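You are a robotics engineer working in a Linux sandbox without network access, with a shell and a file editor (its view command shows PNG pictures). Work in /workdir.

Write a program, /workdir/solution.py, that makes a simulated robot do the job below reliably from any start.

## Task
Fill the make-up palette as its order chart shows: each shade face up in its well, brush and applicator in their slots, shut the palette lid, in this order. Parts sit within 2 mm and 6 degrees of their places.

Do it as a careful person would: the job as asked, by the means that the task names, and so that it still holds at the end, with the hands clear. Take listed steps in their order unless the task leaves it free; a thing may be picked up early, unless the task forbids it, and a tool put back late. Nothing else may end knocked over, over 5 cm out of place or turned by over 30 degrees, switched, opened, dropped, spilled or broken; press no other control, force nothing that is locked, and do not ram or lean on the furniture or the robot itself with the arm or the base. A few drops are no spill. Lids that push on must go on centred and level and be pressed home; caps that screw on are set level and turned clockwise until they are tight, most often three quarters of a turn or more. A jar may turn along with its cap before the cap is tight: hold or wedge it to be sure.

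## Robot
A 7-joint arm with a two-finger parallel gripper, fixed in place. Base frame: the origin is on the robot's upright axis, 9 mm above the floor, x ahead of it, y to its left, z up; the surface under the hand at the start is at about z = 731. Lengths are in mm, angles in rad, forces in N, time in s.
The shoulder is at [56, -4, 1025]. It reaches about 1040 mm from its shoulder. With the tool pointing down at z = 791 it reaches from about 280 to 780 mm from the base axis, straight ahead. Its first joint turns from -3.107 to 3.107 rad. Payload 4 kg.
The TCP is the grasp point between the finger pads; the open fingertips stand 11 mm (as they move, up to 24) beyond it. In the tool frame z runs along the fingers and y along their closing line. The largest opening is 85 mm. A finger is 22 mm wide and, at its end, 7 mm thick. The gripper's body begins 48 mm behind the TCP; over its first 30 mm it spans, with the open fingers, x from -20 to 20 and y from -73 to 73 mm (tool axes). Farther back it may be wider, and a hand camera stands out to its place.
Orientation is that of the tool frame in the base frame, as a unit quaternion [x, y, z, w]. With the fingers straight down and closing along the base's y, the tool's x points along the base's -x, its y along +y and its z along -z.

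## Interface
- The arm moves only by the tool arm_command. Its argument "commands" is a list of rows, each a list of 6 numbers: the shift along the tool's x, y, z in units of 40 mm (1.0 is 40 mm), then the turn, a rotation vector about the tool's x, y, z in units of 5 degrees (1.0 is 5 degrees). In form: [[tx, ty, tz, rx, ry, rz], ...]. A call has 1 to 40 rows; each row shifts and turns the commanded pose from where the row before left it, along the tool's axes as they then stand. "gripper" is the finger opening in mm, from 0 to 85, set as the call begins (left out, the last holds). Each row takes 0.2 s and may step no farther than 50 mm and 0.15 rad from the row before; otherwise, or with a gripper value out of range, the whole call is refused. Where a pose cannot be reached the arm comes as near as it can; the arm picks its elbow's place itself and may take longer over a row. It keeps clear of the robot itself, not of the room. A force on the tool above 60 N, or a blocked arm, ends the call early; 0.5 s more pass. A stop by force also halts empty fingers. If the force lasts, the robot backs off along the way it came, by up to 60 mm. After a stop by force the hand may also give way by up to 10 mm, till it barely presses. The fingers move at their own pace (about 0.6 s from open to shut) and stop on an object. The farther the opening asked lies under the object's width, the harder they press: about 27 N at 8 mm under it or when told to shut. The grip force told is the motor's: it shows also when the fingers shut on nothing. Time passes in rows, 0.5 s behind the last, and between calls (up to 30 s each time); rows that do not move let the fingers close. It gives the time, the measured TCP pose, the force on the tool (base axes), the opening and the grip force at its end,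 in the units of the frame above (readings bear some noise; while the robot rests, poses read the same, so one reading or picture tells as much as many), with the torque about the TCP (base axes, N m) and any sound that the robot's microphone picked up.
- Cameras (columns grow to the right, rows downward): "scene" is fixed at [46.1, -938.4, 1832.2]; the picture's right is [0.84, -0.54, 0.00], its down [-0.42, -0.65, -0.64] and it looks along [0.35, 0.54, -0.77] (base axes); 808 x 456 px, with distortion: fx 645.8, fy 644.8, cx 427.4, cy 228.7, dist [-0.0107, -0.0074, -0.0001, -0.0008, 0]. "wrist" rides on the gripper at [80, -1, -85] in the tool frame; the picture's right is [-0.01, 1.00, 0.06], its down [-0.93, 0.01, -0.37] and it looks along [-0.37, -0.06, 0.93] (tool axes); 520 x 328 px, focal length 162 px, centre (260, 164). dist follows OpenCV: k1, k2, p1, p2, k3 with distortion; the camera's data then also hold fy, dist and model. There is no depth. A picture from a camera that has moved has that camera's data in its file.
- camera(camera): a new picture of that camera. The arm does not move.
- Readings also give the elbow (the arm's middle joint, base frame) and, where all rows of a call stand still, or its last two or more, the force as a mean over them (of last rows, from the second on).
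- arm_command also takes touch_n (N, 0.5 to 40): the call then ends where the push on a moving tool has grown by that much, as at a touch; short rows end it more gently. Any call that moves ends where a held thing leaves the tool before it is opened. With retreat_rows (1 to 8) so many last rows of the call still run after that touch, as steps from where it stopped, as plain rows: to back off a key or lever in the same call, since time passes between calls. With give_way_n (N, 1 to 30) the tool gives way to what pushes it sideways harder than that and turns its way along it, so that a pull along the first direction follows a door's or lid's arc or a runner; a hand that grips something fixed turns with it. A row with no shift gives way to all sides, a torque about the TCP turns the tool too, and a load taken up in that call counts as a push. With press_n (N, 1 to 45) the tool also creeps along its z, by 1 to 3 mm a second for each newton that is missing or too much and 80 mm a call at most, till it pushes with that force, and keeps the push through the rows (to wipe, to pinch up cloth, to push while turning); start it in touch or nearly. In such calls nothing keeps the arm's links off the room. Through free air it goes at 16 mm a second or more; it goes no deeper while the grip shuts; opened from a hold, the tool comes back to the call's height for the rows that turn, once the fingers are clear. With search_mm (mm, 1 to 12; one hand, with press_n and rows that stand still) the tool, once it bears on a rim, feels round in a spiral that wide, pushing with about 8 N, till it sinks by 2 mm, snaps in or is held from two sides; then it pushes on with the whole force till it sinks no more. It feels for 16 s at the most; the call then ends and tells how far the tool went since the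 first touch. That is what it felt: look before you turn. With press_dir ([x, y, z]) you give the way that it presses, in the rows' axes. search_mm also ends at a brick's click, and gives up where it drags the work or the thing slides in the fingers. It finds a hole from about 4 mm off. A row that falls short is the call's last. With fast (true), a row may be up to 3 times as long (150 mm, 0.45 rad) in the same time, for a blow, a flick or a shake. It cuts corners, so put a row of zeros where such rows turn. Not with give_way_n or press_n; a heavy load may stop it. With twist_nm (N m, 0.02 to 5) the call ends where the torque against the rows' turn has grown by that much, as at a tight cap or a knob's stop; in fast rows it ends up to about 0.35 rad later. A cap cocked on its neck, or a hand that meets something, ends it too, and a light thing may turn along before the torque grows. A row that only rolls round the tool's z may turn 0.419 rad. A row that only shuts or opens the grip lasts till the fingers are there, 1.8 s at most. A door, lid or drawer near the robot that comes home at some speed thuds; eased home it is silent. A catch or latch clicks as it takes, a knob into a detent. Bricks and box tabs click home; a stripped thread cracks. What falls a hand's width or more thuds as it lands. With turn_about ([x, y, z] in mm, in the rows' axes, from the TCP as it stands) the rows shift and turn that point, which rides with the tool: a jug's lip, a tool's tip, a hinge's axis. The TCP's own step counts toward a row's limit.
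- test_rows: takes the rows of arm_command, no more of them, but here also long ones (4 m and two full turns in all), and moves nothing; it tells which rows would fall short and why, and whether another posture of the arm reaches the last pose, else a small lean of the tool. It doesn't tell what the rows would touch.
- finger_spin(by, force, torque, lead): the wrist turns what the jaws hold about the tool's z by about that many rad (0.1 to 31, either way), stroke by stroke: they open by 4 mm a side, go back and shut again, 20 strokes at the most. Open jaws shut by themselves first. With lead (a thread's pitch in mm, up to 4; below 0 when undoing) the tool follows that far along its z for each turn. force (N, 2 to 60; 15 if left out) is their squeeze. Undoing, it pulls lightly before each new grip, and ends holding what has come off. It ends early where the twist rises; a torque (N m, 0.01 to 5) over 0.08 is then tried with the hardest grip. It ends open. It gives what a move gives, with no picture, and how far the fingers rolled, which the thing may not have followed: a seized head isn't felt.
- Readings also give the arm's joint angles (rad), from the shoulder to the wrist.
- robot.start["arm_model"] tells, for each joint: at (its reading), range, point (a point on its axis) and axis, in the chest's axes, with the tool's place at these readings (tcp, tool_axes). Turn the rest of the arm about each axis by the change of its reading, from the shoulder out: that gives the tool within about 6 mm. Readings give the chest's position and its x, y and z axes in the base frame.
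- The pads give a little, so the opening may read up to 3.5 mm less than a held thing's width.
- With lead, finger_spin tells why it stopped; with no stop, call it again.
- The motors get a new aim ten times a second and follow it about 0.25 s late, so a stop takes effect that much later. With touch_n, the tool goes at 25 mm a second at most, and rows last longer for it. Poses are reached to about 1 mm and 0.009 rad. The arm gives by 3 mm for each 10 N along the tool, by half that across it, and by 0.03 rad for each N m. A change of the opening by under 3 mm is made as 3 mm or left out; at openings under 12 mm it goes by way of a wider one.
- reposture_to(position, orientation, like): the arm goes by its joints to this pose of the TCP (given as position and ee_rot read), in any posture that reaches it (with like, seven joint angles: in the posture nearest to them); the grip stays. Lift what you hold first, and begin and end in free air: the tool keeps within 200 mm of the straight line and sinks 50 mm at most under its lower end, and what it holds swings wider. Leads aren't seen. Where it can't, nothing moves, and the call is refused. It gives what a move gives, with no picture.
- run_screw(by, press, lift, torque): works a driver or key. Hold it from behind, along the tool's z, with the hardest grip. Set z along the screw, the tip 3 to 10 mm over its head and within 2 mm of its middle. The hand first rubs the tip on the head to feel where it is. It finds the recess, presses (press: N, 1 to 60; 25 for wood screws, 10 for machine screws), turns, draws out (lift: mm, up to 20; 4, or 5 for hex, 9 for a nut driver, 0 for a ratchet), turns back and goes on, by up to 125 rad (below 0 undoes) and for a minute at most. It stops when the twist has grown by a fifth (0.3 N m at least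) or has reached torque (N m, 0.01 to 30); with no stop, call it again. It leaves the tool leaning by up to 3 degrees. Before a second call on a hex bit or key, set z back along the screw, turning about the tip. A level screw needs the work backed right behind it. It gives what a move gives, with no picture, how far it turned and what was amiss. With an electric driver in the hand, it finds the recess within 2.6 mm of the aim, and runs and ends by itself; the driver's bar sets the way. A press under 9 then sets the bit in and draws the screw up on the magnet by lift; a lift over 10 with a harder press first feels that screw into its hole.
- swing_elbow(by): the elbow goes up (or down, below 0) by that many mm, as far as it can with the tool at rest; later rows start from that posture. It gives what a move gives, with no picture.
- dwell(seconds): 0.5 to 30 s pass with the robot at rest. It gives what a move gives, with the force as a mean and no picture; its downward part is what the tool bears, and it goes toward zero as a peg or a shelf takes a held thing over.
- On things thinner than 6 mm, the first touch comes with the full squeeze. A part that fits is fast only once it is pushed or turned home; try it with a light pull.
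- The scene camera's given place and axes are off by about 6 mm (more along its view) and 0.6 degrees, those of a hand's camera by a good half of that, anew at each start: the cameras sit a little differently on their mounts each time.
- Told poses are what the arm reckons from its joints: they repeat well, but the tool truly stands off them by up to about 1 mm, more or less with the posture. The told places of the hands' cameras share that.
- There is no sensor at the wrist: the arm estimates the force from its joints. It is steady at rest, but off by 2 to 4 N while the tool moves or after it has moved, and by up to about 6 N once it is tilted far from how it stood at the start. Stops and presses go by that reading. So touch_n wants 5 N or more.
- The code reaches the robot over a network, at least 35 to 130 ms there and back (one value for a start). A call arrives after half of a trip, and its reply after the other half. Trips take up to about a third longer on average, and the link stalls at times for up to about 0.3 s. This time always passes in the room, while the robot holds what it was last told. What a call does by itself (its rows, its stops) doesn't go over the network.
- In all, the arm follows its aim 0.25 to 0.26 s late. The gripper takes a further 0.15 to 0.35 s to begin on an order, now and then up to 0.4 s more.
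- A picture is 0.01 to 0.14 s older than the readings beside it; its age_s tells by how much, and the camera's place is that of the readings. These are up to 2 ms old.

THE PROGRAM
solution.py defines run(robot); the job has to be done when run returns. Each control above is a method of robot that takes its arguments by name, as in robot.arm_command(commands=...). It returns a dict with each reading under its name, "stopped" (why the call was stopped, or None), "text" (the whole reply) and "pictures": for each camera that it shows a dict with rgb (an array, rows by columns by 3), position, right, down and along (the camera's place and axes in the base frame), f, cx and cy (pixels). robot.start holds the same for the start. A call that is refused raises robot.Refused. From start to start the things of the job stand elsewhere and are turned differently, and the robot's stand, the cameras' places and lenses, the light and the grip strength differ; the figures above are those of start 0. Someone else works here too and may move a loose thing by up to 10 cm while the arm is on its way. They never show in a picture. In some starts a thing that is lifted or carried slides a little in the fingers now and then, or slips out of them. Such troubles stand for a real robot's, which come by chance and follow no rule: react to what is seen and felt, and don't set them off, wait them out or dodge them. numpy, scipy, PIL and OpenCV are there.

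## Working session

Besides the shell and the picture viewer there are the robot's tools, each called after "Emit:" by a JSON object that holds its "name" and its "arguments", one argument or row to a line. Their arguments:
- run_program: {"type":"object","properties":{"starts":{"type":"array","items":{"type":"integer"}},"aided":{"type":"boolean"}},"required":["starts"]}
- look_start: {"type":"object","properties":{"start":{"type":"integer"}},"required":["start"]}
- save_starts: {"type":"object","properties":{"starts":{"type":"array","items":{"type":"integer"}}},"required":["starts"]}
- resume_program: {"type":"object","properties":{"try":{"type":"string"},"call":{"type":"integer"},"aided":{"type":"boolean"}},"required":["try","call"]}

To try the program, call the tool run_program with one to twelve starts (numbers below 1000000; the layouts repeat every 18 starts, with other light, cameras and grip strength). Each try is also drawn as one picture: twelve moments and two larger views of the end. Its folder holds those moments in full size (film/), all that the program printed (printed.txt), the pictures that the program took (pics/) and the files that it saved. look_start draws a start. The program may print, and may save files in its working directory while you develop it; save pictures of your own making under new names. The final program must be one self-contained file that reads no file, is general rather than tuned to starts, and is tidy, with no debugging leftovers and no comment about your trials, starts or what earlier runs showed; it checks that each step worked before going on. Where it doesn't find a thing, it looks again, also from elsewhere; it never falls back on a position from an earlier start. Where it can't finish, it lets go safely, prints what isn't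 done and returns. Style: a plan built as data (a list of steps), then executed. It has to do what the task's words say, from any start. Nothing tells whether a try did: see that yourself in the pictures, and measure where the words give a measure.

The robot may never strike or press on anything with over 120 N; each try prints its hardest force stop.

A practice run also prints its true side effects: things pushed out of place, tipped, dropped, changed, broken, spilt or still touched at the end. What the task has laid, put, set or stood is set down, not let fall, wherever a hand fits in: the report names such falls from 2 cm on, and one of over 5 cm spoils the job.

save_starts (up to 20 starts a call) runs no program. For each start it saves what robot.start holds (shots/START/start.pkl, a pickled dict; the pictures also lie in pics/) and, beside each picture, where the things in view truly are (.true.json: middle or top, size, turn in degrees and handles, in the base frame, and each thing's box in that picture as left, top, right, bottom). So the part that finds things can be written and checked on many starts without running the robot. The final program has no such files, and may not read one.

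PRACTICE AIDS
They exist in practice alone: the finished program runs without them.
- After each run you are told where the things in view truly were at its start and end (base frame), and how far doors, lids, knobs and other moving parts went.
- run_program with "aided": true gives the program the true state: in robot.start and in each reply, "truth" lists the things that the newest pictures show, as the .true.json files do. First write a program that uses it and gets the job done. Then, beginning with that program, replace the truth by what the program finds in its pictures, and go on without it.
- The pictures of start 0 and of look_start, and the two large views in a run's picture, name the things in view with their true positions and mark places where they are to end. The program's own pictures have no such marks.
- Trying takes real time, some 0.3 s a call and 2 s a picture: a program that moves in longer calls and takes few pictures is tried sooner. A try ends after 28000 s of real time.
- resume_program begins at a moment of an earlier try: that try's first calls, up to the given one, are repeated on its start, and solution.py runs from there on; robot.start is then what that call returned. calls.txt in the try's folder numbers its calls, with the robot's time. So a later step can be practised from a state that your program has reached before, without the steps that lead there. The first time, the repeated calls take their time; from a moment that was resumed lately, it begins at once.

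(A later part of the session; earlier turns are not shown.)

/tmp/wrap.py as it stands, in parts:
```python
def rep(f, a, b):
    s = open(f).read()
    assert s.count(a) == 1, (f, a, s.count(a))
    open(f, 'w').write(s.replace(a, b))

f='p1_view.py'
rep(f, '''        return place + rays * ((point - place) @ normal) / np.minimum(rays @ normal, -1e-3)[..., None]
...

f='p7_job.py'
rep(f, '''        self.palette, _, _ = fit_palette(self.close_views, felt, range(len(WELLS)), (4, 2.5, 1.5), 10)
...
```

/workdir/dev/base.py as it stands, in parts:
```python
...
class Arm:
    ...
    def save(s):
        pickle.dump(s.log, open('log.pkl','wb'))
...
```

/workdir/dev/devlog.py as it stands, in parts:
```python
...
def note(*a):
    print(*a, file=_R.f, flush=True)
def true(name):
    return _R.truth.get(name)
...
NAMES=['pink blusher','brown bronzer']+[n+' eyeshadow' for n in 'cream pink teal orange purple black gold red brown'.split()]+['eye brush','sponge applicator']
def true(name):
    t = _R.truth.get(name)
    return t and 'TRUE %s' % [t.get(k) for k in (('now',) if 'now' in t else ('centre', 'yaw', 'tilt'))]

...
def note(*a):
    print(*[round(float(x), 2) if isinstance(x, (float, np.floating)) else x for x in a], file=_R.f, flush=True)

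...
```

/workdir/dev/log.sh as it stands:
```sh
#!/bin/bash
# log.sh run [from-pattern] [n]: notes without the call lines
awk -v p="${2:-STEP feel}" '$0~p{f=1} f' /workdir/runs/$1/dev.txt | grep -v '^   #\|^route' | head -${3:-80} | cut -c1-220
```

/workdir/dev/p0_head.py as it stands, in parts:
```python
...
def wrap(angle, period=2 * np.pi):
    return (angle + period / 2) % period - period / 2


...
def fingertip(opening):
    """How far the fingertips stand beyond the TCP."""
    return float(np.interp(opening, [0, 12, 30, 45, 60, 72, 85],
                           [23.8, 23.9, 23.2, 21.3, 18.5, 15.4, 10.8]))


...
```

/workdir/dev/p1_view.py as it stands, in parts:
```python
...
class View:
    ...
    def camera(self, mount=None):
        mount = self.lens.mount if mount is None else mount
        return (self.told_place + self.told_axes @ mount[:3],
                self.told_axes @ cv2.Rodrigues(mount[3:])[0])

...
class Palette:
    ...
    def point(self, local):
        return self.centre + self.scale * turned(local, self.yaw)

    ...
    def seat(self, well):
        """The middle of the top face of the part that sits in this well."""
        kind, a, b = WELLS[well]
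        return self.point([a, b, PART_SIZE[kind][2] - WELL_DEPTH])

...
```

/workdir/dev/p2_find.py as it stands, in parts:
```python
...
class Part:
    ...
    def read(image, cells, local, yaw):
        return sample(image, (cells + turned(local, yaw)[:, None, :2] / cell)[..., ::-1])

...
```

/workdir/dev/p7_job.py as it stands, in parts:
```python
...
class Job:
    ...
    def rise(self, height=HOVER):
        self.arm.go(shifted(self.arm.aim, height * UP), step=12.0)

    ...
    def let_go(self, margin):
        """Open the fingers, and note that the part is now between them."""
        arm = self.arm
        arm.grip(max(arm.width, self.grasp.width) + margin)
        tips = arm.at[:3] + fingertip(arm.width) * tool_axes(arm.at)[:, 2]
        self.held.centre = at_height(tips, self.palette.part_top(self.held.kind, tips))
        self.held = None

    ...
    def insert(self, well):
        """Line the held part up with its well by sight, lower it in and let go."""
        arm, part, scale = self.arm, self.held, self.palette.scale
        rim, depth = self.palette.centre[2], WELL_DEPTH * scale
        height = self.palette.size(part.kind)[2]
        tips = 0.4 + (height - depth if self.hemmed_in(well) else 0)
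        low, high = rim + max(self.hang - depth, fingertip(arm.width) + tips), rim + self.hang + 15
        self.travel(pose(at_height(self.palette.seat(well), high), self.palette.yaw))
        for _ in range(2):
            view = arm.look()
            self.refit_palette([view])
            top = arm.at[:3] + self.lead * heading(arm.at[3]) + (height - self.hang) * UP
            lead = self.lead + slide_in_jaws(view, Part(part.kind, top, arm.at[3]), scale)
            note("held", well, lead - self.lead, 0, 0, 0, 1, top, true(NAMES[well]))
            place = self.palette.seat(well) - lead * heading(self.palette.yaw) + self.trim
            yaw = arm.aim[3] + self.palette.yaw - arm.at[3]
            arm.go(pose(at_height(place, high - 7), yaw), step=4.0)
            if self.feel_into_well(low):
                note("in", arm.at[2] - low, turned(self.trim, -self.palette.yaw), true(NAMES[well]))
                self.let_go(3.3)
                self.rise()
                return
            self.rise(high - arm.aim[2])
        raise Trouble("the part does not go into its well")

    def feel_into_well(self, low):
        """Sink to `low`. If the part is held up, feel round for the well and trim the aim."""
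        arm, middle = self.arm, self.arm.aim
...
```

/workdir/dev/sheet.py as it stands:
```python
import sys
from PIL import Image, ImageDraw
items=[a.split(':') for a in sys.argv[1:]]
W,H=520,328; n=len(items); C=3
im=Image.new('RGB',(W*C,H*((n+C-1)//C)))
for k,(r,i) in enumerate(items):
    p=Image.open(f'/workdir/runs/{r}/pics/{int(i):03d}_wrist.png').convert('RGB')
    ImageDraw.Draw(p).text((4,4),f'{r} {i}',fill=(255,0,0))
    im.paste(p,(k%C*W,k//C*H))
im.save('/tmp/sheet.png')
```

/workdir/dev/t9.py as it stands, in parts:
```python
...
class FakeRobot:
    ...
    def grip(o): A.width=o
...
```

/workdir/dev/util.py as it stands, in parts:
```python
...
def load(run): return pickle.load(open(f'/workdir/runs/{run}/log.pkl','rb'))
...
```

Emit:
{"name": "run_program", "arguments": {
  "starts": [233,227,221],
  "aided": true
}}

```text
start 233: the program ran to its end; ended at 778 s after 508 calls; force stops 0; side effects: none; picture: runs/026_start233/film.png
truly, at the start (base frame, mm): cream eyeshadow middle [719.0, 170.0, 746.0], turned 172.0 degrees; gold eyeshadow middle [679.0, -490.0, 746.0], turned -36.0 degrees; orange eyeshadow middle [672.0, 245.0, 746.0], turned 81.0 degrees; pink eyeshadow middle [472.0, -61.0, 746.0], turned 70.0 degrees; red eyeshadow middle [752.0, -190.0, 746.0], turned -175.0 degrees; purple eyeshadow middle [641.0, 37.0, 746.0], turned -7.0 degrees; teal eyeshadow middle [526.0, 42.0, 746.0], turned -160.0 degrees; brown eyeshadow middle [485.0, -153.0, 746.0], turned -122.0 degrees; black eyeshadow middle [665.0, -361.0, 746.0], turned 75.0 degrees; pink blusher middle [828.0, 53.0, 746.0], turned 13.0 degrees; brown bronzer middle [438.0, 121.0, 746.0], turned -118.0 degrees; eye brush middle [712.0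, -417.0, 745.0], turned -69.0 degrees; sponge applicator middle [607.0, -353.0, 745.0], turned -68.0 degrees; palette lid middle [698.0, -139.0, 808.0], turned to 113.3 degrees (shut 0.0, open 125.0); palette case middle [612.0, -131.0, 751.0], turned -95.0 degrees; green eyeshadow middle [732.0, 29.0, 746.0], turned -105.0 degrees
truly, at the end (base frame, mm): cream eyeshadow middle [649.0, -91.0, 755.0], turned 167.0 degrees; gold eyeshadow middle [646.0, -123.0, 755.0], turned -22.0 degrees; orange eyeshadow middle [643.0, -156.0, 755.0], turned 72.0 degrees; pink eyeshadow middle [617.0, -88.0, 755.0], turned 59.0 degrees; red eyeshadow middle [614.0, -121.0, 755.0], turned -132.0 degrees; purple eyeshadow middle [611.0, -153.0, 755.0], turned -13.0 degrees; teal eyeshadow middle [584.0, -85.0, 755.0], turned -164.0 degrees; brown eyeshadow middle [582.0, -118.0, 755.0], turned -112.0 degrees; black eyeshadow middle [579.0, -150.0, 755.0], turned 85.0 degrees; pink blusher middle [633.0, -193.0, 755.0], turned 85.0 degrees; brown bronzer middle [583.0, -189.0, 755.0], turned -95.0 degrees; eye brush middle [645.0, -61.0, 755.0], turned -95.0 degrees; sponge applicator middle [594.0, -57.0, 755.0], turned -94.0 degrees; palette lid middle [612.0, -132.0, 762.0], turned to -0.0 degrees (shut 0.0, open 125.0); palette case middle [613.0, -132.0, 751.0], turned -95.0 degrees; blue eyeshadow middle [606.0, -276.0, 746.0], turned -75.0 degrees
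truly, parts that move: palette lid turns from 0 (shut) to 125 (open) degrees: 113.3 at the start, -0 to 113.8 on the way, -0 at the end
The palette is filled and shut.

start 227: the program ran to its end; ended at 657 s after 443 calls; force stops 0; side effects: none; picture: runs/026_start227/film.png
truly, at the start (base frame, mm): cream eyeshadow middle [345.0, -89.0, 746.0], turned -35.0 degrees; gold eyeshadow middle [433.0, -172.0, 746.0], turned 38.0 degrees; orange eyeshadow middle [423.0, -102.0, 746.0], turned -139.0 degrees; pink eyeshadow middle [445.0, 178.0, 746.0], turned -44.0 degrees; red eyeshadow middle [372.0, 277.0, 746.0], turned 22.0 degrees; purple eyeshadow middle [777.0, -197.0, 746.0], turned 33.0 degrees; teal eyeshadow middle [466.0, 110.0, 746.0], turned -2.0 degrees; brown eyeshadow middle [598.0, 388.0, 746.0], turned 143.0 degrees; black eyeshadow middle [591.0, 290.0, 746.0], turned 67.0 degrees; pink blusher middle [748.0, 175.0, 746.0], turned -65.0 degrees; brown bronzer middle [434.0, -40.0, 746.0], turned 37.0 degrees; eye brush middle [547.0, -215.0, 745.0], turned -70.0 degrees; sponge applicator middle [524.0, -164.0, 745.0], turned -63.0 degrees; palette lid middle [678.0, 45.0, 808.0], turned to 118.4 degrees (shut 0.0, open 125.0); green eyeshadow middle [701.0, 237.0, 746.0], turned -131.0 degrees; palette case middle [582.0, 47.0, 751.0], turned -92.0 degrees
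truly, at the end (base frame, mm): cream eyeshadow middle [618.0, 93.0, 756.0], turned -22.0 degrees; gold eyeshadow middle [617.0, 59.0, 756.0], turned 45.0 degrees; orange eyeshadow middle [616.0, 25.0, 756.0], turned -133.0 degrees; pink eyeshadow middle [583.0, 94.0, 756.0], turned -61.0 degrees; red eyeshadow middle [583.0, 60.0, 756.0], turned -5.0 degrees; purple eyeshadow middle [582.0, 26.0, 756.0], turned 31.0 degrees; teal eyeshadow middle [549.0, 95.0, 756.0], turned -5.0 degrees; brown eyeshadow middle [548.0, 61.0, 756.0], turned 126.0 degrees; black eyeshadow middle [548.0, 27.0, 756.0], turned 48.0 degrees; pink blusher middle [607.0, -15.0, 756.0], turned 88.0 degrees; brown bronzer middle [554.0, -14.0, 756.0], turned 89.0 degrees; eye brush middle [611.0, 124.0, 755.0], turned -91.0 degrees; sponge applicator middle [557.0, 126.0, 755.0], turned -92.0 degrees; palette lid middle [581.0, 48.0, 762.0], turned to -0.0 degrees (shut 0.0, open 125.0); palette case middle [582.0, 48.0, 751.0], turned -92.0 degrees; blue eyeshadow middle [501.0, -102.0, 746.0], turned -83.0 degrees
truly, parts that move: palette lid turns from 0 (shut) to 125 (open) degrees: 118.4 at the start, -0 to 121.2 on the way, -0 at the end
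The palette is filled and shut.

start 221: the program ran to its end; ended at 825 s after 528 calls; force stops 0; side effects: none; picture: runs/026_start221/film.png
truly, at the start (base frame, mm): cream eyeshadow middle [749.0, 31.0, 744.0], turned -87.0 degrees; gold eyeshadow middle [367.0, 1.0, 744.0], turned 166.0 degrees; orange eyeshadow middle [581.0, -242.0, 744.0], turned 0.0 degrees; pink eyeshadow middle [602.0, 308.0, 744.0], turned 112.0 degrees; red eyeshadow middle [449.0, 416.0, 744.0], turned -130.0 degrees; purple eyeshadow middle [549.0, 373.0, 744.0], turned 3.0 degrees; teal eyeshadow middle [688.0, -41.0, 744.0], turned 25.0 degrees; brown eyeshadow middle [677.0, 429.0, 744.0], turned 87.0 degrees; black eyeshadow middle [757.0, 172.0, 744.0], turned -38.0 degrees; pink blusher middle [471.0, 153.0, 744.0], turned 19.0 degrees; brown bronzer middle [513.0, 303.0, 744.0], turned 34.0 degrees; eye brush middle [487.0, -88.0, 743.0], turned -69.0 degrees; sponge applicator middle [702.0, -172.0, 743.0], turned -83.0 degrees; palette lid middle [685.0, 132.0, 810.0], turned to 113.5 degrees (shut 0.0, open 125.0); grey swab cup middle [556.0, -384.0, 761.0], turned -106.0 degrees; blue eyeshadow middle [519.0, -32.0, 744.0], turned -81.0 degrees
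truly, at the end (base frame, mm): cream eyeshadow middle [625.0, 177.0, 754.0], turned -105.0 degrees; gold eyeshadow middle [627.0, 142.0, 754.0], turned 173.0 degrees; orange eyeshadow middle [628.0, 108.0, 754.0], turned -8.0 degrees; pink eyeshadow middle [591.0, 175.0, 754.0], turned 101.0 degrees; red eyeshadow middle [592.0, 141.0, 754.0], turned -157.0 degrees; purple eyeshadow middle [594.0, 106.0, 754.0], turned -9.0 degrees; teal eyeshadow middle [556.0, 174.0, 754.0], turned 28.0 degrees; brown eyeshadow middle [558.0, 139.0, 754.0], turned 86.0 degrees; black eyeshadow middle [559.0, 105.0, 754.0], turned -36.0 degrees; pink blusher middle [623.0, 67.0, 754.0], turned 93.0 degrees; brown bronzer middle [569.0, 64.0, 754.0], turned 93.0 degrees; eye brush middle [616.0, 207.0, 753.0], turned -87.0 degrees; sponge applicator middle [562.0, 205.0, 753.0], turned -87.0 degrees; palette lid middle [592.0, 129.0, 761.0], turned to -0.0 degrees (shut 0.0, open 125.0); palette case middle [593.0, 129.0, 749.0], turned -87.0 degrees; blue eyeshadow middle [519.0, -32.0, 744.0], turned -81.0 degrees
truly, parts that move: palette lid turns from 0 (shut) to 125 (open) degrees: 113.5 at the start, -0 to 116.1 on the way, -0 at the end
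The palette is filled and shut.
```

```bash
cd /workdir && grep -c TROUBLE runs/026_*/dev.txt; awk '/STEP fill the hinge-side centre/{f=1} /STEP fill the middle centre/{f=0} f' runs/026_start233/dev.txt | grep -v '^route' | tail -32 | cut -c1-200; echo; sed -n 280,302p runs/025_start233/calls.txt | tr '\n' ';'; echo; bash dev/log.sh 026_start227 'STEP fill the front right' 8;  bash dev/log.sh 026_start221 'STEP fill the hinge-side right' 8
```

```text
runs/026_start221/dev.txt:0
runs/026_start227/dev.txt:0
runs/026_start233/dev.txt:0
   #264 arm_ 1 {'gripper': 85.0} t 391.3 [698.3, -318.9, 892.1] w 84.8 F [-0.9, 0.6, 0.2] q7 0.2   
   #265 picture 49
locate 8 P(round [ 698.2 -319.2  749.4] y0.0 w8 d4.7 p0.0 b0.0)
fitted P(round [ 697.9 -319.2  749.4] y-0.0 w8 d4.7 p0.1 b-0.1) 1.0 TRUE [[698.0, -319.0, 746.0], -32.0, 0]
   #266 repo 0 {} t 392.5 [698.9, -319.8, 892.2] w 84.8 F [-0.9, 0.3, 0.8] q7 0.2   
   #267 arm_ 1 {'gripper': 41.1} t 394.6 [699.0, -319.7, 892.2] w 41.2 F [-0.9, 0.4, 0.8] q7 0.2   
   #268 arm_ 4 {} t 396.0 [697.6, -319.4, 795.5] w 41.2 F [-1.0, 1.1, -1.1] q7 0.4   
grasp G([ 697.9 -319.2  763.7] [-15.   0.   0.] w26.1 o41 tw0 True)
   #269 arm_ 17 {'touch_n': 6} t 399.6 [697.6, -318.8, 764.4] w 41.2 F [-2.3, 0.8, 1.2] q7 0.4 in row 14: the force on the tool changed b  
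floor 0.71
   #270 arm_ 2 {} t 400.6 [697.8, -319.2, 770.5] w 41.2 F [-1.2, 0.3, -0.5] q7 0.4   
   #271 arm_ 1 {'gripper': 21.1} t 401.9 [697.7, -319.3, 770.4] w 26.0 F [-1.1, 0.3, -0.3] q7 0.4   
   #272 arm_ 1 {'gripper': 21.1} t 402.7 [697.7, -319.3, 770.4] w 26.0 F [-1.2, 0.3, -0.4] q7 0.4   
pick 26.0 26.13 0.71 TRUE [[698.0, -319.0, 746.0], -32.0, 0]
   #273 arm_ 4 {} t 404.2 [697.9, -319.2, 802.3] w 26.0 F [-1.3, 1.3, -0.6] q7 0.4   
   #274 arm_ 12 {} t 407.5 [643.8, -122.5, 798.2] w 26.0 F [-1.8, 0.1, -0.4] q7 0.7   
   #275 picture 50
refit Pal([ 611.  -130.8  755.9] y-4.91 s0.933) 0.89 285 TRUE [[611.0, -131.0, 751.0], -95.0, 0]
held 8 0.56 0 0 0 1 [ 644.   -122.52  777.88] TRUE [[644.0, -122.0, 774.0], -22.0, 0]
   #276 arm_ 3 {} t 409.0 [643.9, -122.2, 791.3] w 26.0 F [0.1, 1.0, 1.2] q7 0.7   
   #277 arm_ 7 {'touch_n': 6} t 411.0 [643.8, -122.7, 782.4] w 26.0 F [-0.9, 0.1, 0.9] q7 0.7   
down -0.43
in -0.43 [0. 0. 0.] TRUE [[644.0, -123.0, 758.0], -22.0, 0]
   #278 arm_ 1 {'gripper': 29.4} t 412.6 [643.9, -122.7, 782.6] w 29.7 F [-1.0, -0.3, 0.9] q7 0.7   
   #279 arm_ 4 {} t 414.0 [643.5, -122.6, 814.6] w 29.7 F [-1.8, -0.2, -1.0] q7 0.6   
   #280 arm_ 1 {'gripper': 85.0} t 415.5 [643.5, -122.6, 814.6] w 84.8 F [-1.8, -0.2, -0.9] q7 0.6   
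   #281 arm_ 3 {} t 416.9 [629.8, -166.7, 825.6] w 84.8 F [-1.5, 0.2, 0.2] q7 0.7   
   #282 picture 51
   #283 arm_ 4 {} t 418.5 [636.6, -86.7, 825.2] w 84.8 F [-0.6, 0.0, 0.8] q7 0.6   
   #284 picture 52
refit Pal([ 610.7 -130.7  755.9] y-4.87 s0.933) 0.92 500 TRUE [[611.0, -131.0, 751.0], -95.0, 0]
seat 8 [-0.03  0.15  0.21] [ 0.    0.68 -0.01] 0.36 1.0 2.49 TRUE [[645.0, -123.0, 755.0], -22.0, 0]

280 419.4 s arm_command;281 419.5 s camera;282 420.5 s reposture_to;283 421.8 s arm_command;284 423.0 s arm_command;285 424.5 s arm_command;286 424.6 s camera;287 426.2 s arm_command;288 427.6 s arm_command;289 428.9 s arm_command;290 429.0 s camera;291 430.1 s reposture_to;292 431.7 s arm_command;293 432.5 s arm_command;294 433.8 s arm_command;295 437.3 s arm_command;296 438.5 s arm_command;297 439.4 s reposture_to;298 440.6 s arm_command;299 442.1 s arm_command;300 442.3 s camera;301 443.3 s reposture_to;302 445.7 s arm_command;
STEP fill the front right round well
locate 7 P(round [591.2 289.7 750.3] y0.0 w7 d4.0 p0.0 b0.0)
fitted P(round [592.1 291.3 750.3] y0.1 w7 d4.0 p-0.0 b0.0) 1.0 TRUE [[591.0, 290.0, 746.0], 67.0, 0]
grasp G([592.1 291.3 764.1] [15.  0.  0.] w27.4 o42 tw0 True)
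floor 0.52
pick 27.3 27.36 0.52 TRUE [[591.0, 291.0, 746.0], 67.0, 0]
refit Pal([582.1  48.9 757.1] y-1.70 s0.977) 0.96 132 TRUE [[582.0, 48.0, 751.0], -92.0, 0]
held 7 -0.2 0 0 0 1 [547.7   27.29 779.78] TRUE [[547.0, 27.0, 775.0], 50.0, 0]
STEP fill the hinge-side right round well
locate 5 P(round [ 578.7 -242.4  747.6] y0.0 w5 d2.2 p0.0 b0.0)
fitted P(round [ 580.5 -242.7  747.6] y-3.5 w5 d2.2 p0.0 b0.0) 1.0 TRUE [[581.0, -242.0, 744.0], 0.0, 0]
grasp G([ 580.5 -242.7  761.4] [11.  0.  0.] w27.5 o43 tw0 True)
floor 0.52
pick 27.5 27.51 0.52 TRUE [[581.0, -243.0, 744.0], 0.0, 0]
refit Pal([592.2 127.  754.5] y3.10 s0.982) 0.67 272 TRUE [[592.0, 129.0, 749.0], -87.0, 0]
held 5 0.2 0 0 0 1 [627.36 108.53 777.64] TRUE [[628.0, 109.0, 773.0], -8.0, 0]
```

```bash
cd /workdir && python - <<'EOF'
import glob,json
def seq(run):
    calls=[l.split() for l in open(f'runs/{run}/calls.txt')]
    cams=[i for i,c in enumerate(calls) if c[3]=='camera']
    pics=sorted(glob.glob(f'runs/{run}/pics/*_wrist.json'))[1:]
    return calls,cams,pics
calls,cams,pics=seq('025_start233')
print(len(cams),len(pics))
for k,(c,p) in enumerate(zip(cams,pics)):
    j=json.load(open(p))
    if 870<j['position'][2]<880:
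        n=cams[k+1]
        print(p[-14:-11],'call',c+1,[round(float(calls[i][1])-float(calls[i-1][1]),1) for i in range(c+1,n+1)], [' '.join(calls[i][4:]) for i in range(c+1,n+1) if len(calls[i])>4])
EOF
ls runs/025_start233/film
```

```text
94 94
081 call 64 [1.3, 2.5, 1.5, 0.9, 1.4, 1.7, 1.0, 0.2] []
109 call 88 [1.3, 2.3, 1.2, 0.9, 1.4, 1.7, 1.2, 0.2] []
138 call 113 [1.3, 2.4, 1.3, 1.5, 1.7, 1.2, 0.2] []
164 call 137 [1.3, 2.4, 1.3, 1.4, 1.5, 1.2, 0.2] []
190 call 160 [1.3, 2.4, 1.6, 1.4, 1.7, 1.4, 0.2] []
215 call 183 [1.3, 2.0, 1.7, 1.4, 1.7, 1.2, 0.1] []
241 call 207 [1.3, 2.2, 1.3, 1.4, 1.5, 1.0, 0.2] []
267 call 231 [1.3, 2.1, 1.4, 1.5, 1.7, 1.2, 0.2] []
310 call 271 [1.3, 2.3, 5.6, 0.9, 1.4, 1.7, 1.3, 0.1] []
369 call 327 [1.3, 2.2, 1.3, 1.4, 1.6, 1.3, 0.1] []
443 call 397 [1.3, 2.1, 1.2, 1.4, 1.7, 1.2, 0.2] []
467 call 420 [1.3, 2.1, 1.2, 1.5, 1.8, 1.4, 0.2] []
518 call 469 [1.3, 2.3, 1.2, 0.9, 1.6, 1.6, 1.4, 0.1] []
546 call 496 [1.3, 2.3, 1.2, 0.9, 1.4, 1.7, 1.4, 0.2] []
00_0s.png
01_46s.png
02_69s.png
03_114s.png
04_162s.png
05_204s.png
06_285s.png
07_355s.png
08_489s.png
09_676s.png
10_751s.png
11_836s.png
```

```bash
cd /workdir && cat > solution.py <<'EOF'
def show(tag, d):
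    t = {x['name']: x for x in d.get('truth', [])}
    print(tag, d.get('clock'), d.get('position'), d.get('width'), d.get('ft_force'), d.get('stopped'), [(n[:4], t[n]['centre'], t[n].get('tilt')) for n in ('gold eyeshadow', 'cream eyeshadow', 'orange eyeshadow', 'palette case') if n in t])
def run(robot):
    show('start', robot.start)
    print(robot.start.get('text', '')[:300])
    show('cam', robot.camera(camera='wrist'))
    w = robot.start['width']
    d = robot.arm_command(commands=[[0.0]*6], gripper=max(w, 26.13) + 3.3)
    show('open', d); print(d['text'][:600])
    show('cam', robot.camera(camera='wrist'))
EOF
```

```text
(no output)
```

Emit:
{"name": "resume_program", "arguments": {
  "try": "025_start233",
  "call": 273,
  "aided": true
}}

```text
start 233: the program ran to its end; ended at 409 s after 3 calls; force stops 0; side effects: pal gold is still touched; pal gold does not stay where it was left; picture: runs/027_start233/film.png
truly, at the start (base frame, mm): cream eyeshadow middle [719.0, 170.0, 746.0], turned 172.0 degrees; gold eyeshadow middle [679.0, -490.0, 746.0], turned -36.0 degrees; orange eyeshadow middle [672.0, 245.0, 746.0], turned 81.0 degrees; pink eyeshadow middle [472.0, -61.0, 746.0], turned 70.0 degrees; red eyeshadow middle [752.0, -190.0, 746.0], turned -175.0 degrees; purple eyeshadow middle [641.0, 37.0, 746.0], turned -7.0 degrees; teal eyeshadow middle [526.0, 42.0, 746.0], turned -160.0 degrees; brown eyeshadow middle [485.0, -153.0, 746.0], turned -122.0 degrees; black eyeshadow middle [665.0, -361.0, 746.0], turned 75.0 degrees; pink blusher middle [828.0, 53.0, 746.0], turned 13.0 degrees; brown bronzer middle [438.0, 121.0, 746.0], turned -118.0 degrees; eye brush middle [712.0, -417.0, 745.0], turned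 -69.0 degrees; sponge applicator middle [607.0, -353.0, 745.0], turned -68.0 degrees; palette lid middle [698.0, -139.0, 808.0], turned to 113.3 degrees (shut 0.0, open 125.0); palette case middle [612.0, -131.0, 751.0], turned -95.0 degrees; green eyeshadow middle [732.0, 29.0, 746.0], turned -105.0 degrees
truly, at the end (base frame, mm): cream eyeshadow middle [648.0, -89.0, 755.0], turned 166.0 degrees; gold eyeshadow middle [646.0, -122.0, 759.0], turned -23.0 degrees; orange eyeshadow middle [642.0, -154.0, 755.0], turned 61.0 degrees; pink eyeshadow middle [616.0, -86.0, 755.0], turned 61.0 degrees; red eyeshadow middle [752.0, -190.0, 746.0], turned -175.0 degrees; purple eyeshadow middle [609.0, -151.0, 755.0], turned -12.0 degrees; teal eyeshadow middle [583.0, -83.0, 755.0], turned -166.0 degrees; brown eyeshadow middle [485.0, -153.0, 746.0], turned -122.0 degrees; black eyeshadow middle [577.0, -148.0, 755.0], turned 85.0 degrees; pink blusher middle [631.0, -192.0, 755.0], turned 85.0 degrees; brown bronzer middle [581.0, -187.0, 755.0], turned -95.0 degrees; eye brush middle [712.0, -417.0, 745.0], turned -69.0 degrees; sponge applicator middle [607.0, -353.0, 745.0], turned -68.0 degrees; palette lid middle [698.0, -138.0, 807.0], turned to 114.3 degrees (shut 0.0, open 125.0); palette case middle [611.0, -130.0, 751.0], turned -95.0 degrees; blue eyeshadow middle [606.0, -276.0, 746.0], turned -75.0 degrees
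truly, parts that move: palette lid turns from 0 (shut) to 125 (open) degrees: 113.3 at the start, 113.3 to 114.3 on the way, 114.3 at the end
start 407.5 [644.4, -122.1, 784.1] 26.0 [-2.6, 0.0, 3.1] None [('gold', [646.0, -122.0, 759.0], 0), ('crea', [648.0, -89.0, 755.0], 0), ('oran', [642.0, -154.0, 755.0], 0), ('pale', [611.0, -130.0, 751.0], 0)]
clock: 407.5
position: [644.4, -122.1, 784.1]
ee_rot: [0.045, 0.999, 0.001, -0.002]
ft_force: [-2.6, 0.0, 3.1]
moment: [0.14, -0.61, 0.11]
width: 26.0
grasp_force: 29.6
joint angles: [0.192, 1.075, 0.873, 1.257, 2.321, -1.173, 0.63]
elbow: [427.1, 64.1, 1220.9]
joints allow a turn about the tool's z
cam None None None None None [('gold', [646.0, -122.0, 759.0], 0), ('crea', [648.0, -89.0, 755.0], 0), ('oran', [642.0, -154.0, 755.0], 0), ('pale', [611.0, -130.0, 751.0], 0)]
open 409.3 [644.0, -122.0, 782.8] 30.5 [-1.6, 0.8, 2.3] None [('gold', [646.0, -122.0, 758.0], 0), ('crea', [648.0, -89.0, 755.0], 0), ('oran', [642.0, -154.0, 755.0], 0), ('pale', [611.0, -130.0, 751.0], 0)]
clock: 409.3
position: [644.0, -122.0, 782.8]
ee_rot: [0.045, 0.999, 0.001, -0.003]
ft_force: [-1.6, 0.8, 2.3]
mean force: [-1.91, 0.62, 2.6]
moment: [-0.01, -0.46, 0.12]
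width: 30.5
grasp_force: 0.0
joint angles: [0.192, 1.077, 0.871, 1.258, 2.321, -1.173, 0.63]
elbow: [427.0, 64.0, 1220.1]
joints allow a turn about the tool's z of: [3.84, -2.793]
chest position: [0.0, -0.2, 1024.8]
chest axes: [[1.0, 0.0, 0.0], [0.0, 1.0, 0.0], [0.0, 0.0, 1.0]]
cam None None None None None [('gold', [646.0, -122.0, 759.0], 0), ('crea', [648.0, -89.0, 755.0], 0), ('oran', [642.0, -154.0, 755.0], 0), ('pale', [611.0, -130.0, 751.0], 0)]
```

```bash
cd /workdir && cat > solution.py <<'EOF'
def show(tag, d):
    t = {x['name']: x for x in d.get('truth', [])}
    print(tag, d.get('clock'), d.get('position'), d.get('width'), d.get('ft_force'), d.get('stopped'), [(n[:4], t[n]['centre'], t[n].get('tilt')) for n in ('gold eyeshadow', 'cream eyeshadow', 'orange eyeshadow', 'palette case') if n in t])
def run(robot):
    show('start', robot.start)
    print(robot.start.get('text', '')[:900])
    show('cam', robot.camera(camera='wrist'))
EOF
```

```text
(no output)
```

Emit:
{"name": "resume_program", "arguments": {
  "try": "025_start233",
  "call": 274,
  "aided": true
}}

```text
start 233: the program ran to its end; ended at 409 s after 1 calls; force stops 0; side effects: pal gold is still touched; picture: runs/028_start233/film.png
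truly, at the start (base frame, mm): cream eyeshadow middle [719.0, 170.0, 746.0], turned 172.0 degrees; gold eyeshadow middle [679.0, -490.0, 746.0], turned -36.0 degrees; orange eyeshadow middle [672.0, 245.0, 746.0], turned 81.0 degrees; pink eyeshadow middle [472.0, -61.0, 746.0], turned 70.0 degrees; red eyeshadow middle [752.0, -190.0, 746.0], turned -175.0 degrees; purple eyeshadow middle [641.0, 37.0, 746.0], turned -7.0 degrees; teal eyeshadow middle [526.0, 42.0, 746.0], turned -160.0 degrees; brown eyeshadow middle [485.0, -153.0, 746.0], turned -122.0 degrees; black eyeshadow middle [665.0, -361.0, 746.0], turned 75.0 degrees; pink blusher middle [828.0, 53.0, 746.0], turned 13.0 degrees; brown bronzer middle [438.0, 121.0, 746.0], turned -118.0 degrees; eye brush middle [712.0, -417.0, 745.0], turned -69.0 degrees; sponge applicator middle [607.0, -353.0, 745.0], turned -68.0 degrees; palette lid middle [698.0, -139.0, 808.0], turned to 113.3 degrees (shut 0.0, open 125.0); palette case middle [612.0, -131.0, 751.0], turned -95.0 degrees; green eyeshadow middle [732.0, 29.0, 746.0], turned -105.0 degrees
truly, at the end (base frame, mm): cream eyeshadow middle [648.0, -89.0, 755.0], turned 166.0 degrees; gold eyeshadow middle [646.0, -122.0, 758.0], turned -23.0 degrees; orange eyeshadow middle [642.0, -154.0, 755.0], turned 61.0 degrees; pink eyeshadow middle [616.0, -86.0, 755.0], turned 61.0 degrees; red eyeshadow middle [752.0, -190.0, 746.0], turned -175.0 degrees; purple eyeshadow middle [609.0, -151.0, 755.0], turned -12.0 degrees; teal eyeshadow middle [583.0, -83.0, 755.0], turned -166.0 degrees; brown eyeshadow middle [485.0, -153.0, 746.0], turned -122.0 degrees; black eyeshadow middle [577.0, -148.0, 755.0], turned 85.0 degrees; pink blusher middle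 [631.0, -192.0, 755.0], turned 85.0 degrees; brown bronzer middle [581.0, -187.0, 755.0], turned -95.0 degrees; eye brush middle [712.0, -417.0, 745.0], turned -69.0 degrees; sponge applicator middle [607.0, -353.0, 745.0], turned -68.0 degrees; palette lid middle [698.0, -138.0, 807.0], turned to 114.3 degrees (shut 0.0, open 125.0); palette case middle [611.0, -130.0, 751.0], turned -95.0 degrees; blue eyeshadow middle [606.0, -276.0, 746.0], turned -75.0 degrees
truly, parts that move: palette lid turns from 0 (shut) to 125 (open) degrees: 113.3 at the start, 113.3 to 114.3 on the way, 114.3 at the end
start 408.5 [644.1, -122.1, 782.9] 30.5 [-1.7, 0.2, 1.4] None [('gold', [646.0, -122.0, 758.0], 0), ('crea', [648.0, -89.0, 755.0], 0), ('oran', [642.0, -154.0, 755.0], 0), ('pale', [611.0, -130.0, 751.0], 0)]
clock: 408.5
position: [644.1, -122.1, 782.9]
ee_rot: [0.045, 0.999, 0.001, -0.003]
ft_force: [-1.7, 0.2, 1.4]
mean force: [-1.92, 0.05, 2.12]
moment: [0.11, -0.42, 0.19]
width: 30.5
grasp_force: 0.1
joint angles: [0.192, 1.077, 0.871, 1.258, 2.321, -1.171, 0.63]
elbow: [427.0, 64.0, 1220.1]
joints allow a turn about the tool's z of: [3.84, -2.793]
chest position: [0.0, -0.2, 1024.8]
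chest axes: [[1.0, 0.0, 0.0], [0.0, 1.0, 0.0], [0.0, 0.0, 1.0]]
cam None None None None None [('gold', [646.0, -122.0, 758.0], 0), ('crea', [648.0, -89.0, 755.0], 0), ('oran', [642.0, -154.0, 755.0], 0), ('pale', [611.0, -130.0, 751.0], 0)]
```

```bash
cd /workdir && cat > solution.py <<'EOF'
def show(tag, d):
    t = {x['name']: x for x in d.get('truth', [])}
    print(tag, d.get('clock'), d.get('position'), d.get('width'), d.get('ft_force'), d.get('stopped'), [(n[:4], t[n]['centre'], t[n].get('tilt')) for n in ('gold eyeshadow',) if n in t])
def run(robot):
    show('start', robot.start)
    show('g', robot.arm_command(commands=[[0.0]*6], gripper=29.43))
    show('cam', robot.camera(camera='wrist'))
    for dz in (2, 2, 4, 24):
        show('up', robot.arm_command(commands=[[0,0,-dz/40/2,0,0,0]]*2+[[0.0]*6]))
        show('cam', robot.camera(camera='wrist'))
    show('g', robot.arm_command(commands=[[0.0]*6], gripper=85))
    show('cam', robot.camera(camera='wrist'))
EOF
```

```text
(no output)
```

Emit:
{"name": "resume_program", "arguments": {
  "try": "025_start233",
  "call": 274,
  "aided": true
}}

```text
start 233: the program ran to its end; ended at 417 s after 12 calls; force stops 0; side effects: none; picture: runs/029_start233/film.png
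truly, at the start (base frame, mm): cream eyeshadow middle [719.0, 170.0, 746.0], turned 172.0 degrees; gold eyeshadow middle [679.0, -490.0, 746.0], turned -36.0 degrees; orange eyeshadow middle [672.0, 245.0, 746.0], turned 81.0 degrees; pink eyeshadow middle [472.0, -61.0, 746.0], turned 70.0 degrees; red eyeshadow middle [752.0, -190.0, 746.0], turned -175.0 degrees; purple eyeshadow middle [641.0, 37.0, 746.0], turned -7.0 degrees; teal eyeshadow middle [526.0, 42.0, 746.0], turned -160.0 degrees; brown eyeshadow middle [485.0, -153.0, 746.0], turned -122.0 degrees; black eyeshadow middle [665.0, -361.0, 746.0], turned 75.0 degrees; pink blusher middle [828.0, 53.0, 746.0], turned 13.0 degrees; brown bronzer middle [438.0, 121.0, 746.0], turned -118.0 degrees; eye brush middle [712.0, -417.0, 745.0], turned -69.0 degrees; sponge applicator middle [607.0, -353.0, 745.0], turned -68.0 degrees; palette lid middle [698.0, -139.0, 808.0], turned to 113.3 degrees (shut 0.0, open 125.0); palette case middle [612.0, -131.0, 751.0], turned -95.0 degrees; green eyeshadow middle [732.0, 29.0, 746.0], turned -105.0 degrees
truly, at the end (base frame, mm): cream eyeshadow middle [648.0, -89.0, 755.0], turned 166.0 degrees; gold eyeshadow middle [612.0, -130.0, 761.0], turned 32.0 degrees; orange eyeshadow middle [642.0, -154.0, 755.0], turned 61.0 degrees; pink eyeshadow middle [616.0, -86.0, 755.0], turned 61.0 degrees; red eyeshadow middle [752.0, -190.0, 746.0], turned -175.0 degrees; purple eyeshadow middle [609.0, -152.0, 755.0], turned -11.0 degrees; teal eyeshadow middle [583.0, -83.0, 755.0], turned -166.0 degrees; brown eyeshadow middle [485.0, -153.0, 746.0], turned -122.0 degrees; black eyeshadow middle [577.0, -148.0, 755.0], turned 85.0 degrees; pink blusher middle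 [631.0, -192.0, 755.0], turned 85.0 degrees; brown bronzer middle [581.0, -187.0, 755.0], turned -95.0 degrees; eye brush middle [712.0, -417.0, 745.0], turned -69.0 degrees; sponge applicator middle [607.0, -353.0, 745.0], turned -68.0 degrees; palette lid middle [698.0, -138.0, 807.0], turned to 114.3 degrees (shut 0.0, open 125.0); palette case middle [611.0, -130.0, 751.0], turned -95.0 degrees; blue eyeshadow middle [606.0, -276.0, 746.0], turned -75.0 degrees
truly, parts that move: palette lid turns from 0 (shut) to 125 (open) degrees: 113.3 at the start, 113.3 to 114.3 on the way, 114.3 at the end
start 408.5 [644.1, -122.1, 782.9] 30.5 [-1.7, 0.2, 1.4] None [('gold', [646.0, -122.0, 758.0], 0)]
g 409.4 [644.3, -122.1, 783.1] 30.5 [-1.5, 0.1, 1.4] None [('gold', [646.0, -122.0, 759.0], 0)]
cam None None None None None [('gold', [646.0, -122.0, 759.0], 0)]
up 410.8 [644.3, -122.0, 785.6] 30.5 [-0.1, 0.9, 0.1] None [('gold', [646.0, -122.0, 761.0], 0)]
cam None None None None None [('gold', [646.0, -122.0, 761.0], 0)]
up 412.2 [644.5, -122.1, 787.3] 30.5 [-0.1, 0.1, -0.3] None [('gold', [646.0, -122.0, 763.0], 0)]
cam None None None None None [('gold', [646.0, -122.0, 763.0], 0)]
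up 413.6 [644.6, -122.7, 790.9] 30.5 [-1.1, 0.4, -1.2] None [('gold', [646.0, -123.0, 766.0], 0)]
cam None None None None None [('gold', [646.0, -123.0, 766.0], 0)]
up 415.0 [644.5, -122.4, 815.5] 30.0 [0.3, -0.4, -0.7] None [('gold', [646.0, -122.0, 791.0], 0)]
cam None None None None None [('gold', [646.0, -123.0, 791.0], 0)]
g 417.0 [644.8, -122.3, 815.6] 84.8 [-1.9, -0.6, -0.5] None [('gold', [612.0, -130.0, 761.0], 165)]
cam None None None None None [('gold', [612.0, -130.0, 761.0], 165)]
```

```bash
cd /workdir && ls runs/029_start233/pics | grep png | tr '\n' ' '; cat > solution.py <<'EOF'
def show(tag, d, c):
    t = {x['name']: x for x in c.get('truth', [])}
    print(tag, d.get('position'), d.get('width'), d.get('grasp_force'), d.get('ft_force'), d.get('stopped'), [(t[n]['centre'], t[n].get('tilt')) for n in ('gold eyeshadow',) if n in t])
def run(robot):
    def do(tag, **kw):
        d = robot.arm_command(**kw); show(tag, d, robot.camera(camera='wrist'))
    do('up', commands=[[0,0,-1/40,0,0,0]]*2+[[0.0]*6])
    for w in (33.6, 37, 41, 46, 60):
        do('g', commands=[[0.0]*6], gripper=w)
EOF
```

```text
317_wrist.png 319_wrist.png 321_wrist.png 323_wrist.png 325_wrist.png 327_wrist.png 
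```

Emit:
{"name": "resume_program", "arguments": {
  "try": "025_start233",
  "call": 274,
  "aided": true
}}

```text
start 233: the program ran to its end; ended at 417 s after 12 calls; force stops 0; side effects: the hand isn't clear of pal case lid; picture: runs/030_start233/film.png
truly, at the start (base frame, mm): cream eyeshadow middle [719.0, 170.0, 746.0], turned 172.0 degrees; gold eyeshadow middle [679.0, -490.0, 746.0], turned -36.0 degrees; orange eyeshadow middle [672.0, 245.0, 746.0], turned 81.0 degrees; pink eyeshadow middle [472.0, -61.0, 746.0], turned 70.0 degrees; red eyeshadow middle [752.0, -190.0, 746.0], turned -175.0 degrees; purple eyeshadow middle [641.0, 37.0, 746.0], turned -7.0 degrees; teal eyeshadow middle [526.0, 42.0, 746.0], turned -160.0 degrees; brown eyeshadow middle [485.0, -153.0, 746.0], turned -122.0 degrees; black eyeshadow middle [665.0, -361.0, 746.0], turned 75.0 degrees; pink blusher middle [828.0, 53.0, 746.0], turned 13.0 degrees; brown bronzer middle [438.0, 121.0, 746.0], turned -118.0 degrees; eye brush middle [712.0, -417.0, 745.0], turned -69.0 degrees; sponge applicator middle [607.0, -353.0, 745.0], turned -68.0 degrees; palette lid middle [698.0, -139.0, 808.0], turned to 113.3 degrees (shut 0.0, open 125.0); palette case middle [612.0, -131.0, 751.0], turned -95.0 degrees; green eyeshadow middle [732.0, 29.0, 746.0], turned -105.0 degrees
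truly, at the end (base frame, mm): cream eyeshadow middle [648.0, -89.0, 755.0], turned 166.0 degrees; gold eyeshadow middle [644.0, -122.0, 755.0], turned -17.0 degrees; orange eyeshadow middle [642.0, -154.0, 755.0], turned 61.0 degrees; pink eyeshadow middle [616.0, -86.0, 755.0], turned 61.0 degrees; red eyeshadow middle [752.0, -190.0, 746.0], turned -175.0 degrees; purple eyeshadow middle [609.0, -151.0, 755.0], turned -12.0 degrees; teal eyeshadow middle [583.0, -83.0, 755.0], turned -166.0 degrees; brown eyeshadow middle [485.0, -153.0, 746.0], turned -122.0 degrees; black eyeshadow middle [577.0, -148.0, 755.0], turned 85.0 degrees; pink blusher middle [631.0, -192.0, 755.0], turned 85.0 degrees; brown bronzer middle [581.0, -187.0, 755.0], turned -95.0 degrees; eye brush middle [712.0, -417.0, 745.0], turned -69.0 degrees; sponge applicator middle [607.0, -353.0, 745.0], turned -68.0 degrees; palette lid middle [698.0, -138.0, 807.0], turned to 114.3 degrees (shut 0.0, open 125.0); palette case middle [611.0, -130.0, 751.0], turned -95.0 degrees; blue eyeshadow middle [606.0, -276.0, 746.0], turned -75.0 degrees
truly, parts that move: palette lid turns from 0 (shut) to 125 (open) degrees: 113.3 at the start, 113.3 to 114.3 on the way, 114.3 at the end
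up [644.6, -122.0, 785.2] 30.5 0.0 [-1.4, 0.3, 0.8] None [([646.0, -122.0, 761.0], 0)]
g [644.6, -121.9, 785.2] 33.3 0.1 [-1.4, 0.3, 0.9] None [([644.0, -122.0, 755.0], 0)]
g [644.6, -122.0, 785.2] 37.2 0.0 [-1.4, 0.3, 0.9] None [([644.0, -122.0, 755.0], 0)]
g [644.6, -121.9, 785.2] 41.2 0.1 [-1.4, 0.3, 0.9] None [([644.0, -122.0, 755.0], 0)]
g [644.6, -121.9, 785.2] 46.5 0.2 [-1.4, 0.3, 0.9] None [([644.0, -122.0, 755.0], 0)]
g [644.6, -121.9, 785.2] 60.5 0.0 [-1.3, 0.3, 0.9] None [([644.0, -122.0, 755.0], 0)]
```

```bash
cd /workdir && python - <<'EOF'
from PIL import Image
import glob
fs=['runs/025_start233/pics/310_wrist.png','runs/029_start233/pics/317_wrist.png','runs/029_start233/pics/325_wrist.png']+sorted(glob.glob('runs/030_start233/pics/*png'))[1:2]
im=Image.new('RGB',(400*4,500))
for k,f in enumerate(fs):
    im.paste(Image.open(f).convert('RGB').crop((208,160,288,260)).resize((400,500),Image.BICUBIC).point(lambda v:min(255,int(255*(v/255)**0.6))),(400*k,0))
im.save('/tmp/z.png')
EOF
```

```text
(no output)
```

View /tmp/z.png

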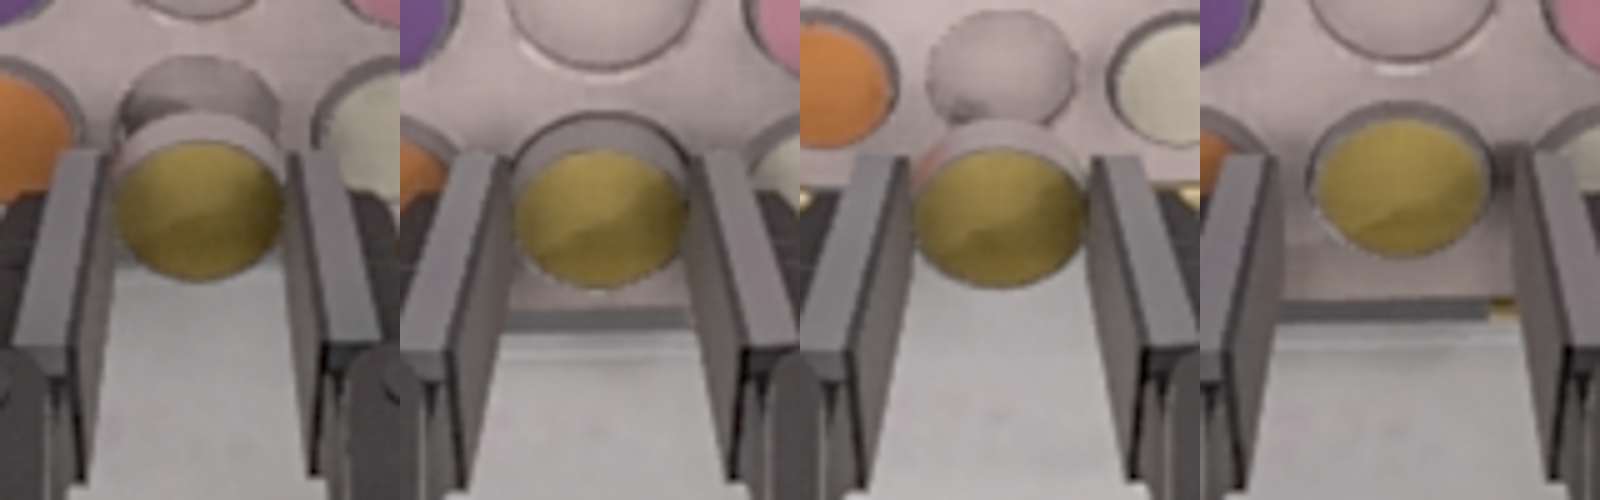

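```bash
cd /workdir/dev && cat > /tmp/e1.py <<'EOF'
exec(open('/tmp/wrap.py').read().split("f='p1_view.py'")[0])
rep('p7_job.py', '''                self.let_go(3.3)
                self.rise()
                return
''', '''                self.let_go(3.3)
                # The pads may cling to the part, so they open wider once over its neighbours.
                self.rise(self.palette.seat(well)[2] + fingertip(arm.width) + 2.5 - arm.aim[2])
                arm.grip(arm.width + 7)
                note("free", arm.width, true(NAMES[well]))
                self.rise()
                return
''')
EOF
python /tmp/e1.py; cd /workdir; python - <<'EOF'
import json,glob,numpy as np
for s,xy in (('024_start217',(684,382)),('024_start221',(581,-242)),('025_start227',(591,290)),('025_start228',(549,568)),('025_start231',(563,401))):
    out=[]
    fs=sorted(glob.glob(f'/workdir/runs/{s}/pics/*_wrist.json'))[15:]
    for f in fs:
        j=json.load(open(f)); p=np.array(j['position']); a=np.array(j['along'])
        q=p+a*(745-p[2])/a[2]
        if np.hypot(*(q[:2]-xy))<110 and p[2]>925: out.append(f.split('/')[-1][:3]+':%d,%d'%tuple(q[:2]))
    print(s,' '.join(out))
EOF
```

```text
024_start217 
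024_start221 245:648,-258 258:649,-259 262:573,-326
025_start227 068:548,272 267:618,323 280:619,325 284:576,359
025_start228 095:595,499 176:589,622 190:587,623 195:589,529 213:567,492 307:544,471
025_start231 065:513,420 119:624,485 139:605,489 215:648,370 240:503,347 265:596,413 277:597,416 282:587,470
```

```bash
cd /workdir; python - <<'EOF'
import json,glob,numpy as np
s='024_start217'
out=[]
for f in sorted(glob.glob(f'/workdir/runs/{s}/pics/*_wrist.json'))[36:62]:
    j=json.load(open(f)); p=np.array(j['position']); a=np.array(j['along'])
    q=p+a*(745-p[2])/a[2]
    if p[2]>925: out.append(f.split('/')[-1][:3]+':%d,%d'%tuple(q[:2]))
print(s,' '.join(out))
EOF
python dev/sheet.py 024_start221:245 025_start227:267 025_start228:176 024_start221:258 025_start227:280 025_start228:190 025_start231:265 025_start231:277
```

```text
024_start217 226:787,445 230:704,132 232:659,131 239:639,124 241:594,124 244:786,447 262:648,123 264:604,123 271:720,137 273:674,136 276:458,349 292:457,349 296:392,342 321:722,660 340:520,613 365:388,650
```

View /tmp/sheet.png

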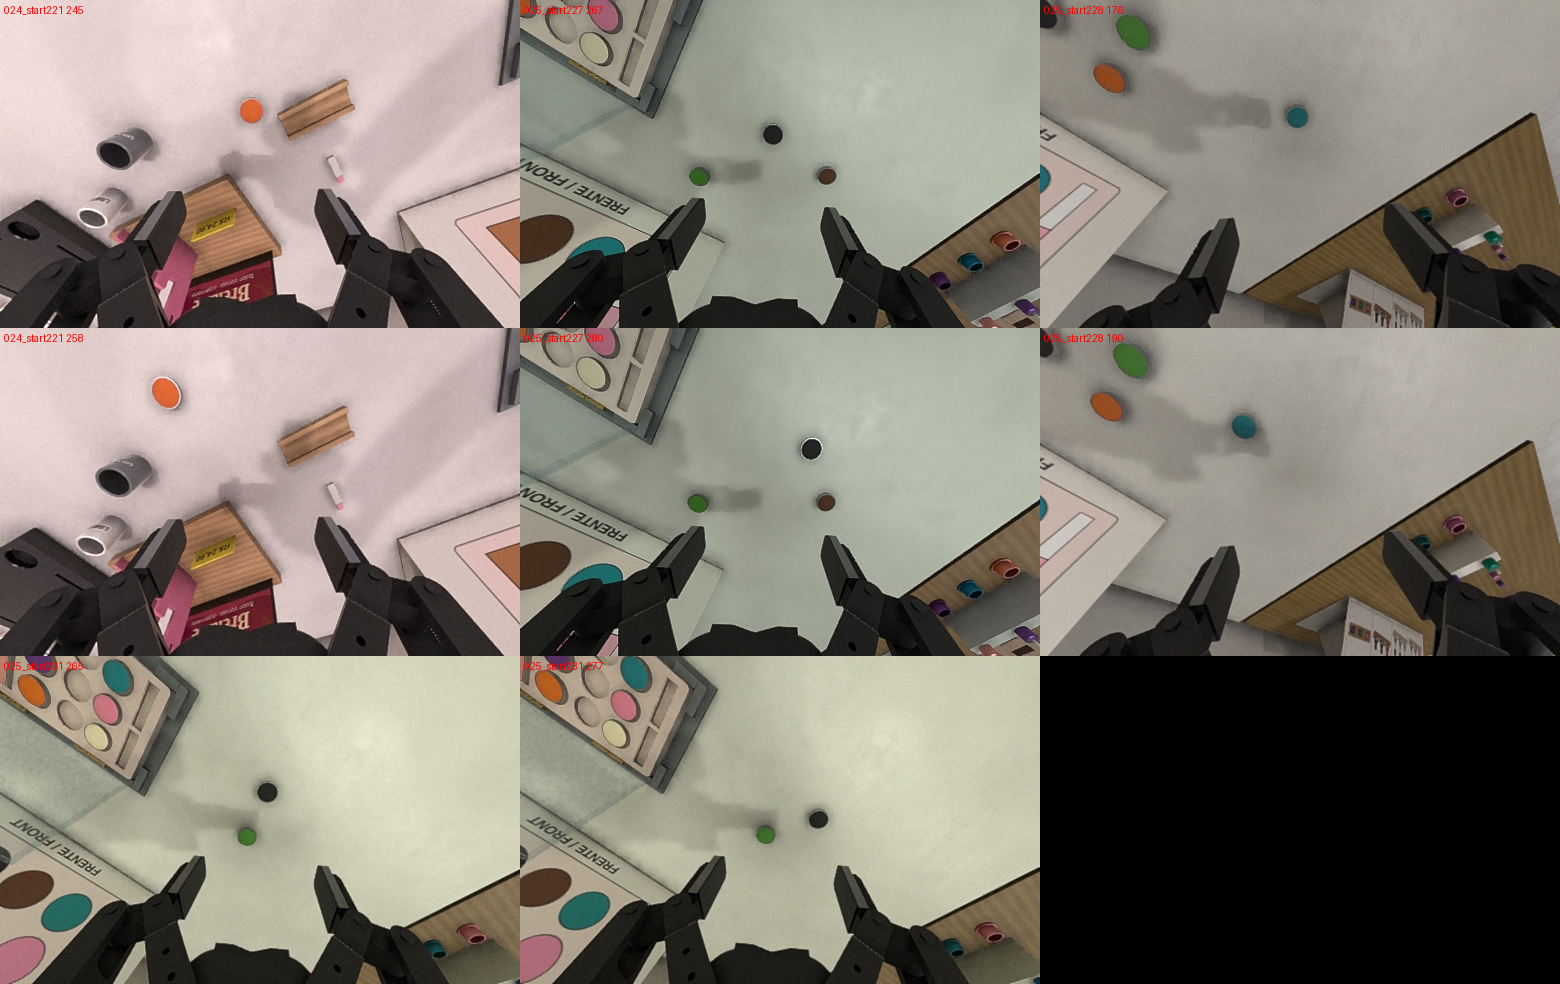

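```bash
cd /workdir; python - <<'EOF'
from PIL import Image
Image.open('runs/029_start233/pics/327_wrist.png').convert('RGB').crop((100,20,420,230)).resize((960,630),Image.BICUBIC).save('/tmp/z.png')
EOF
grep -h "held thing left" runs/*/dev.txt | grep -c TROUBLE
```

```text
11
```

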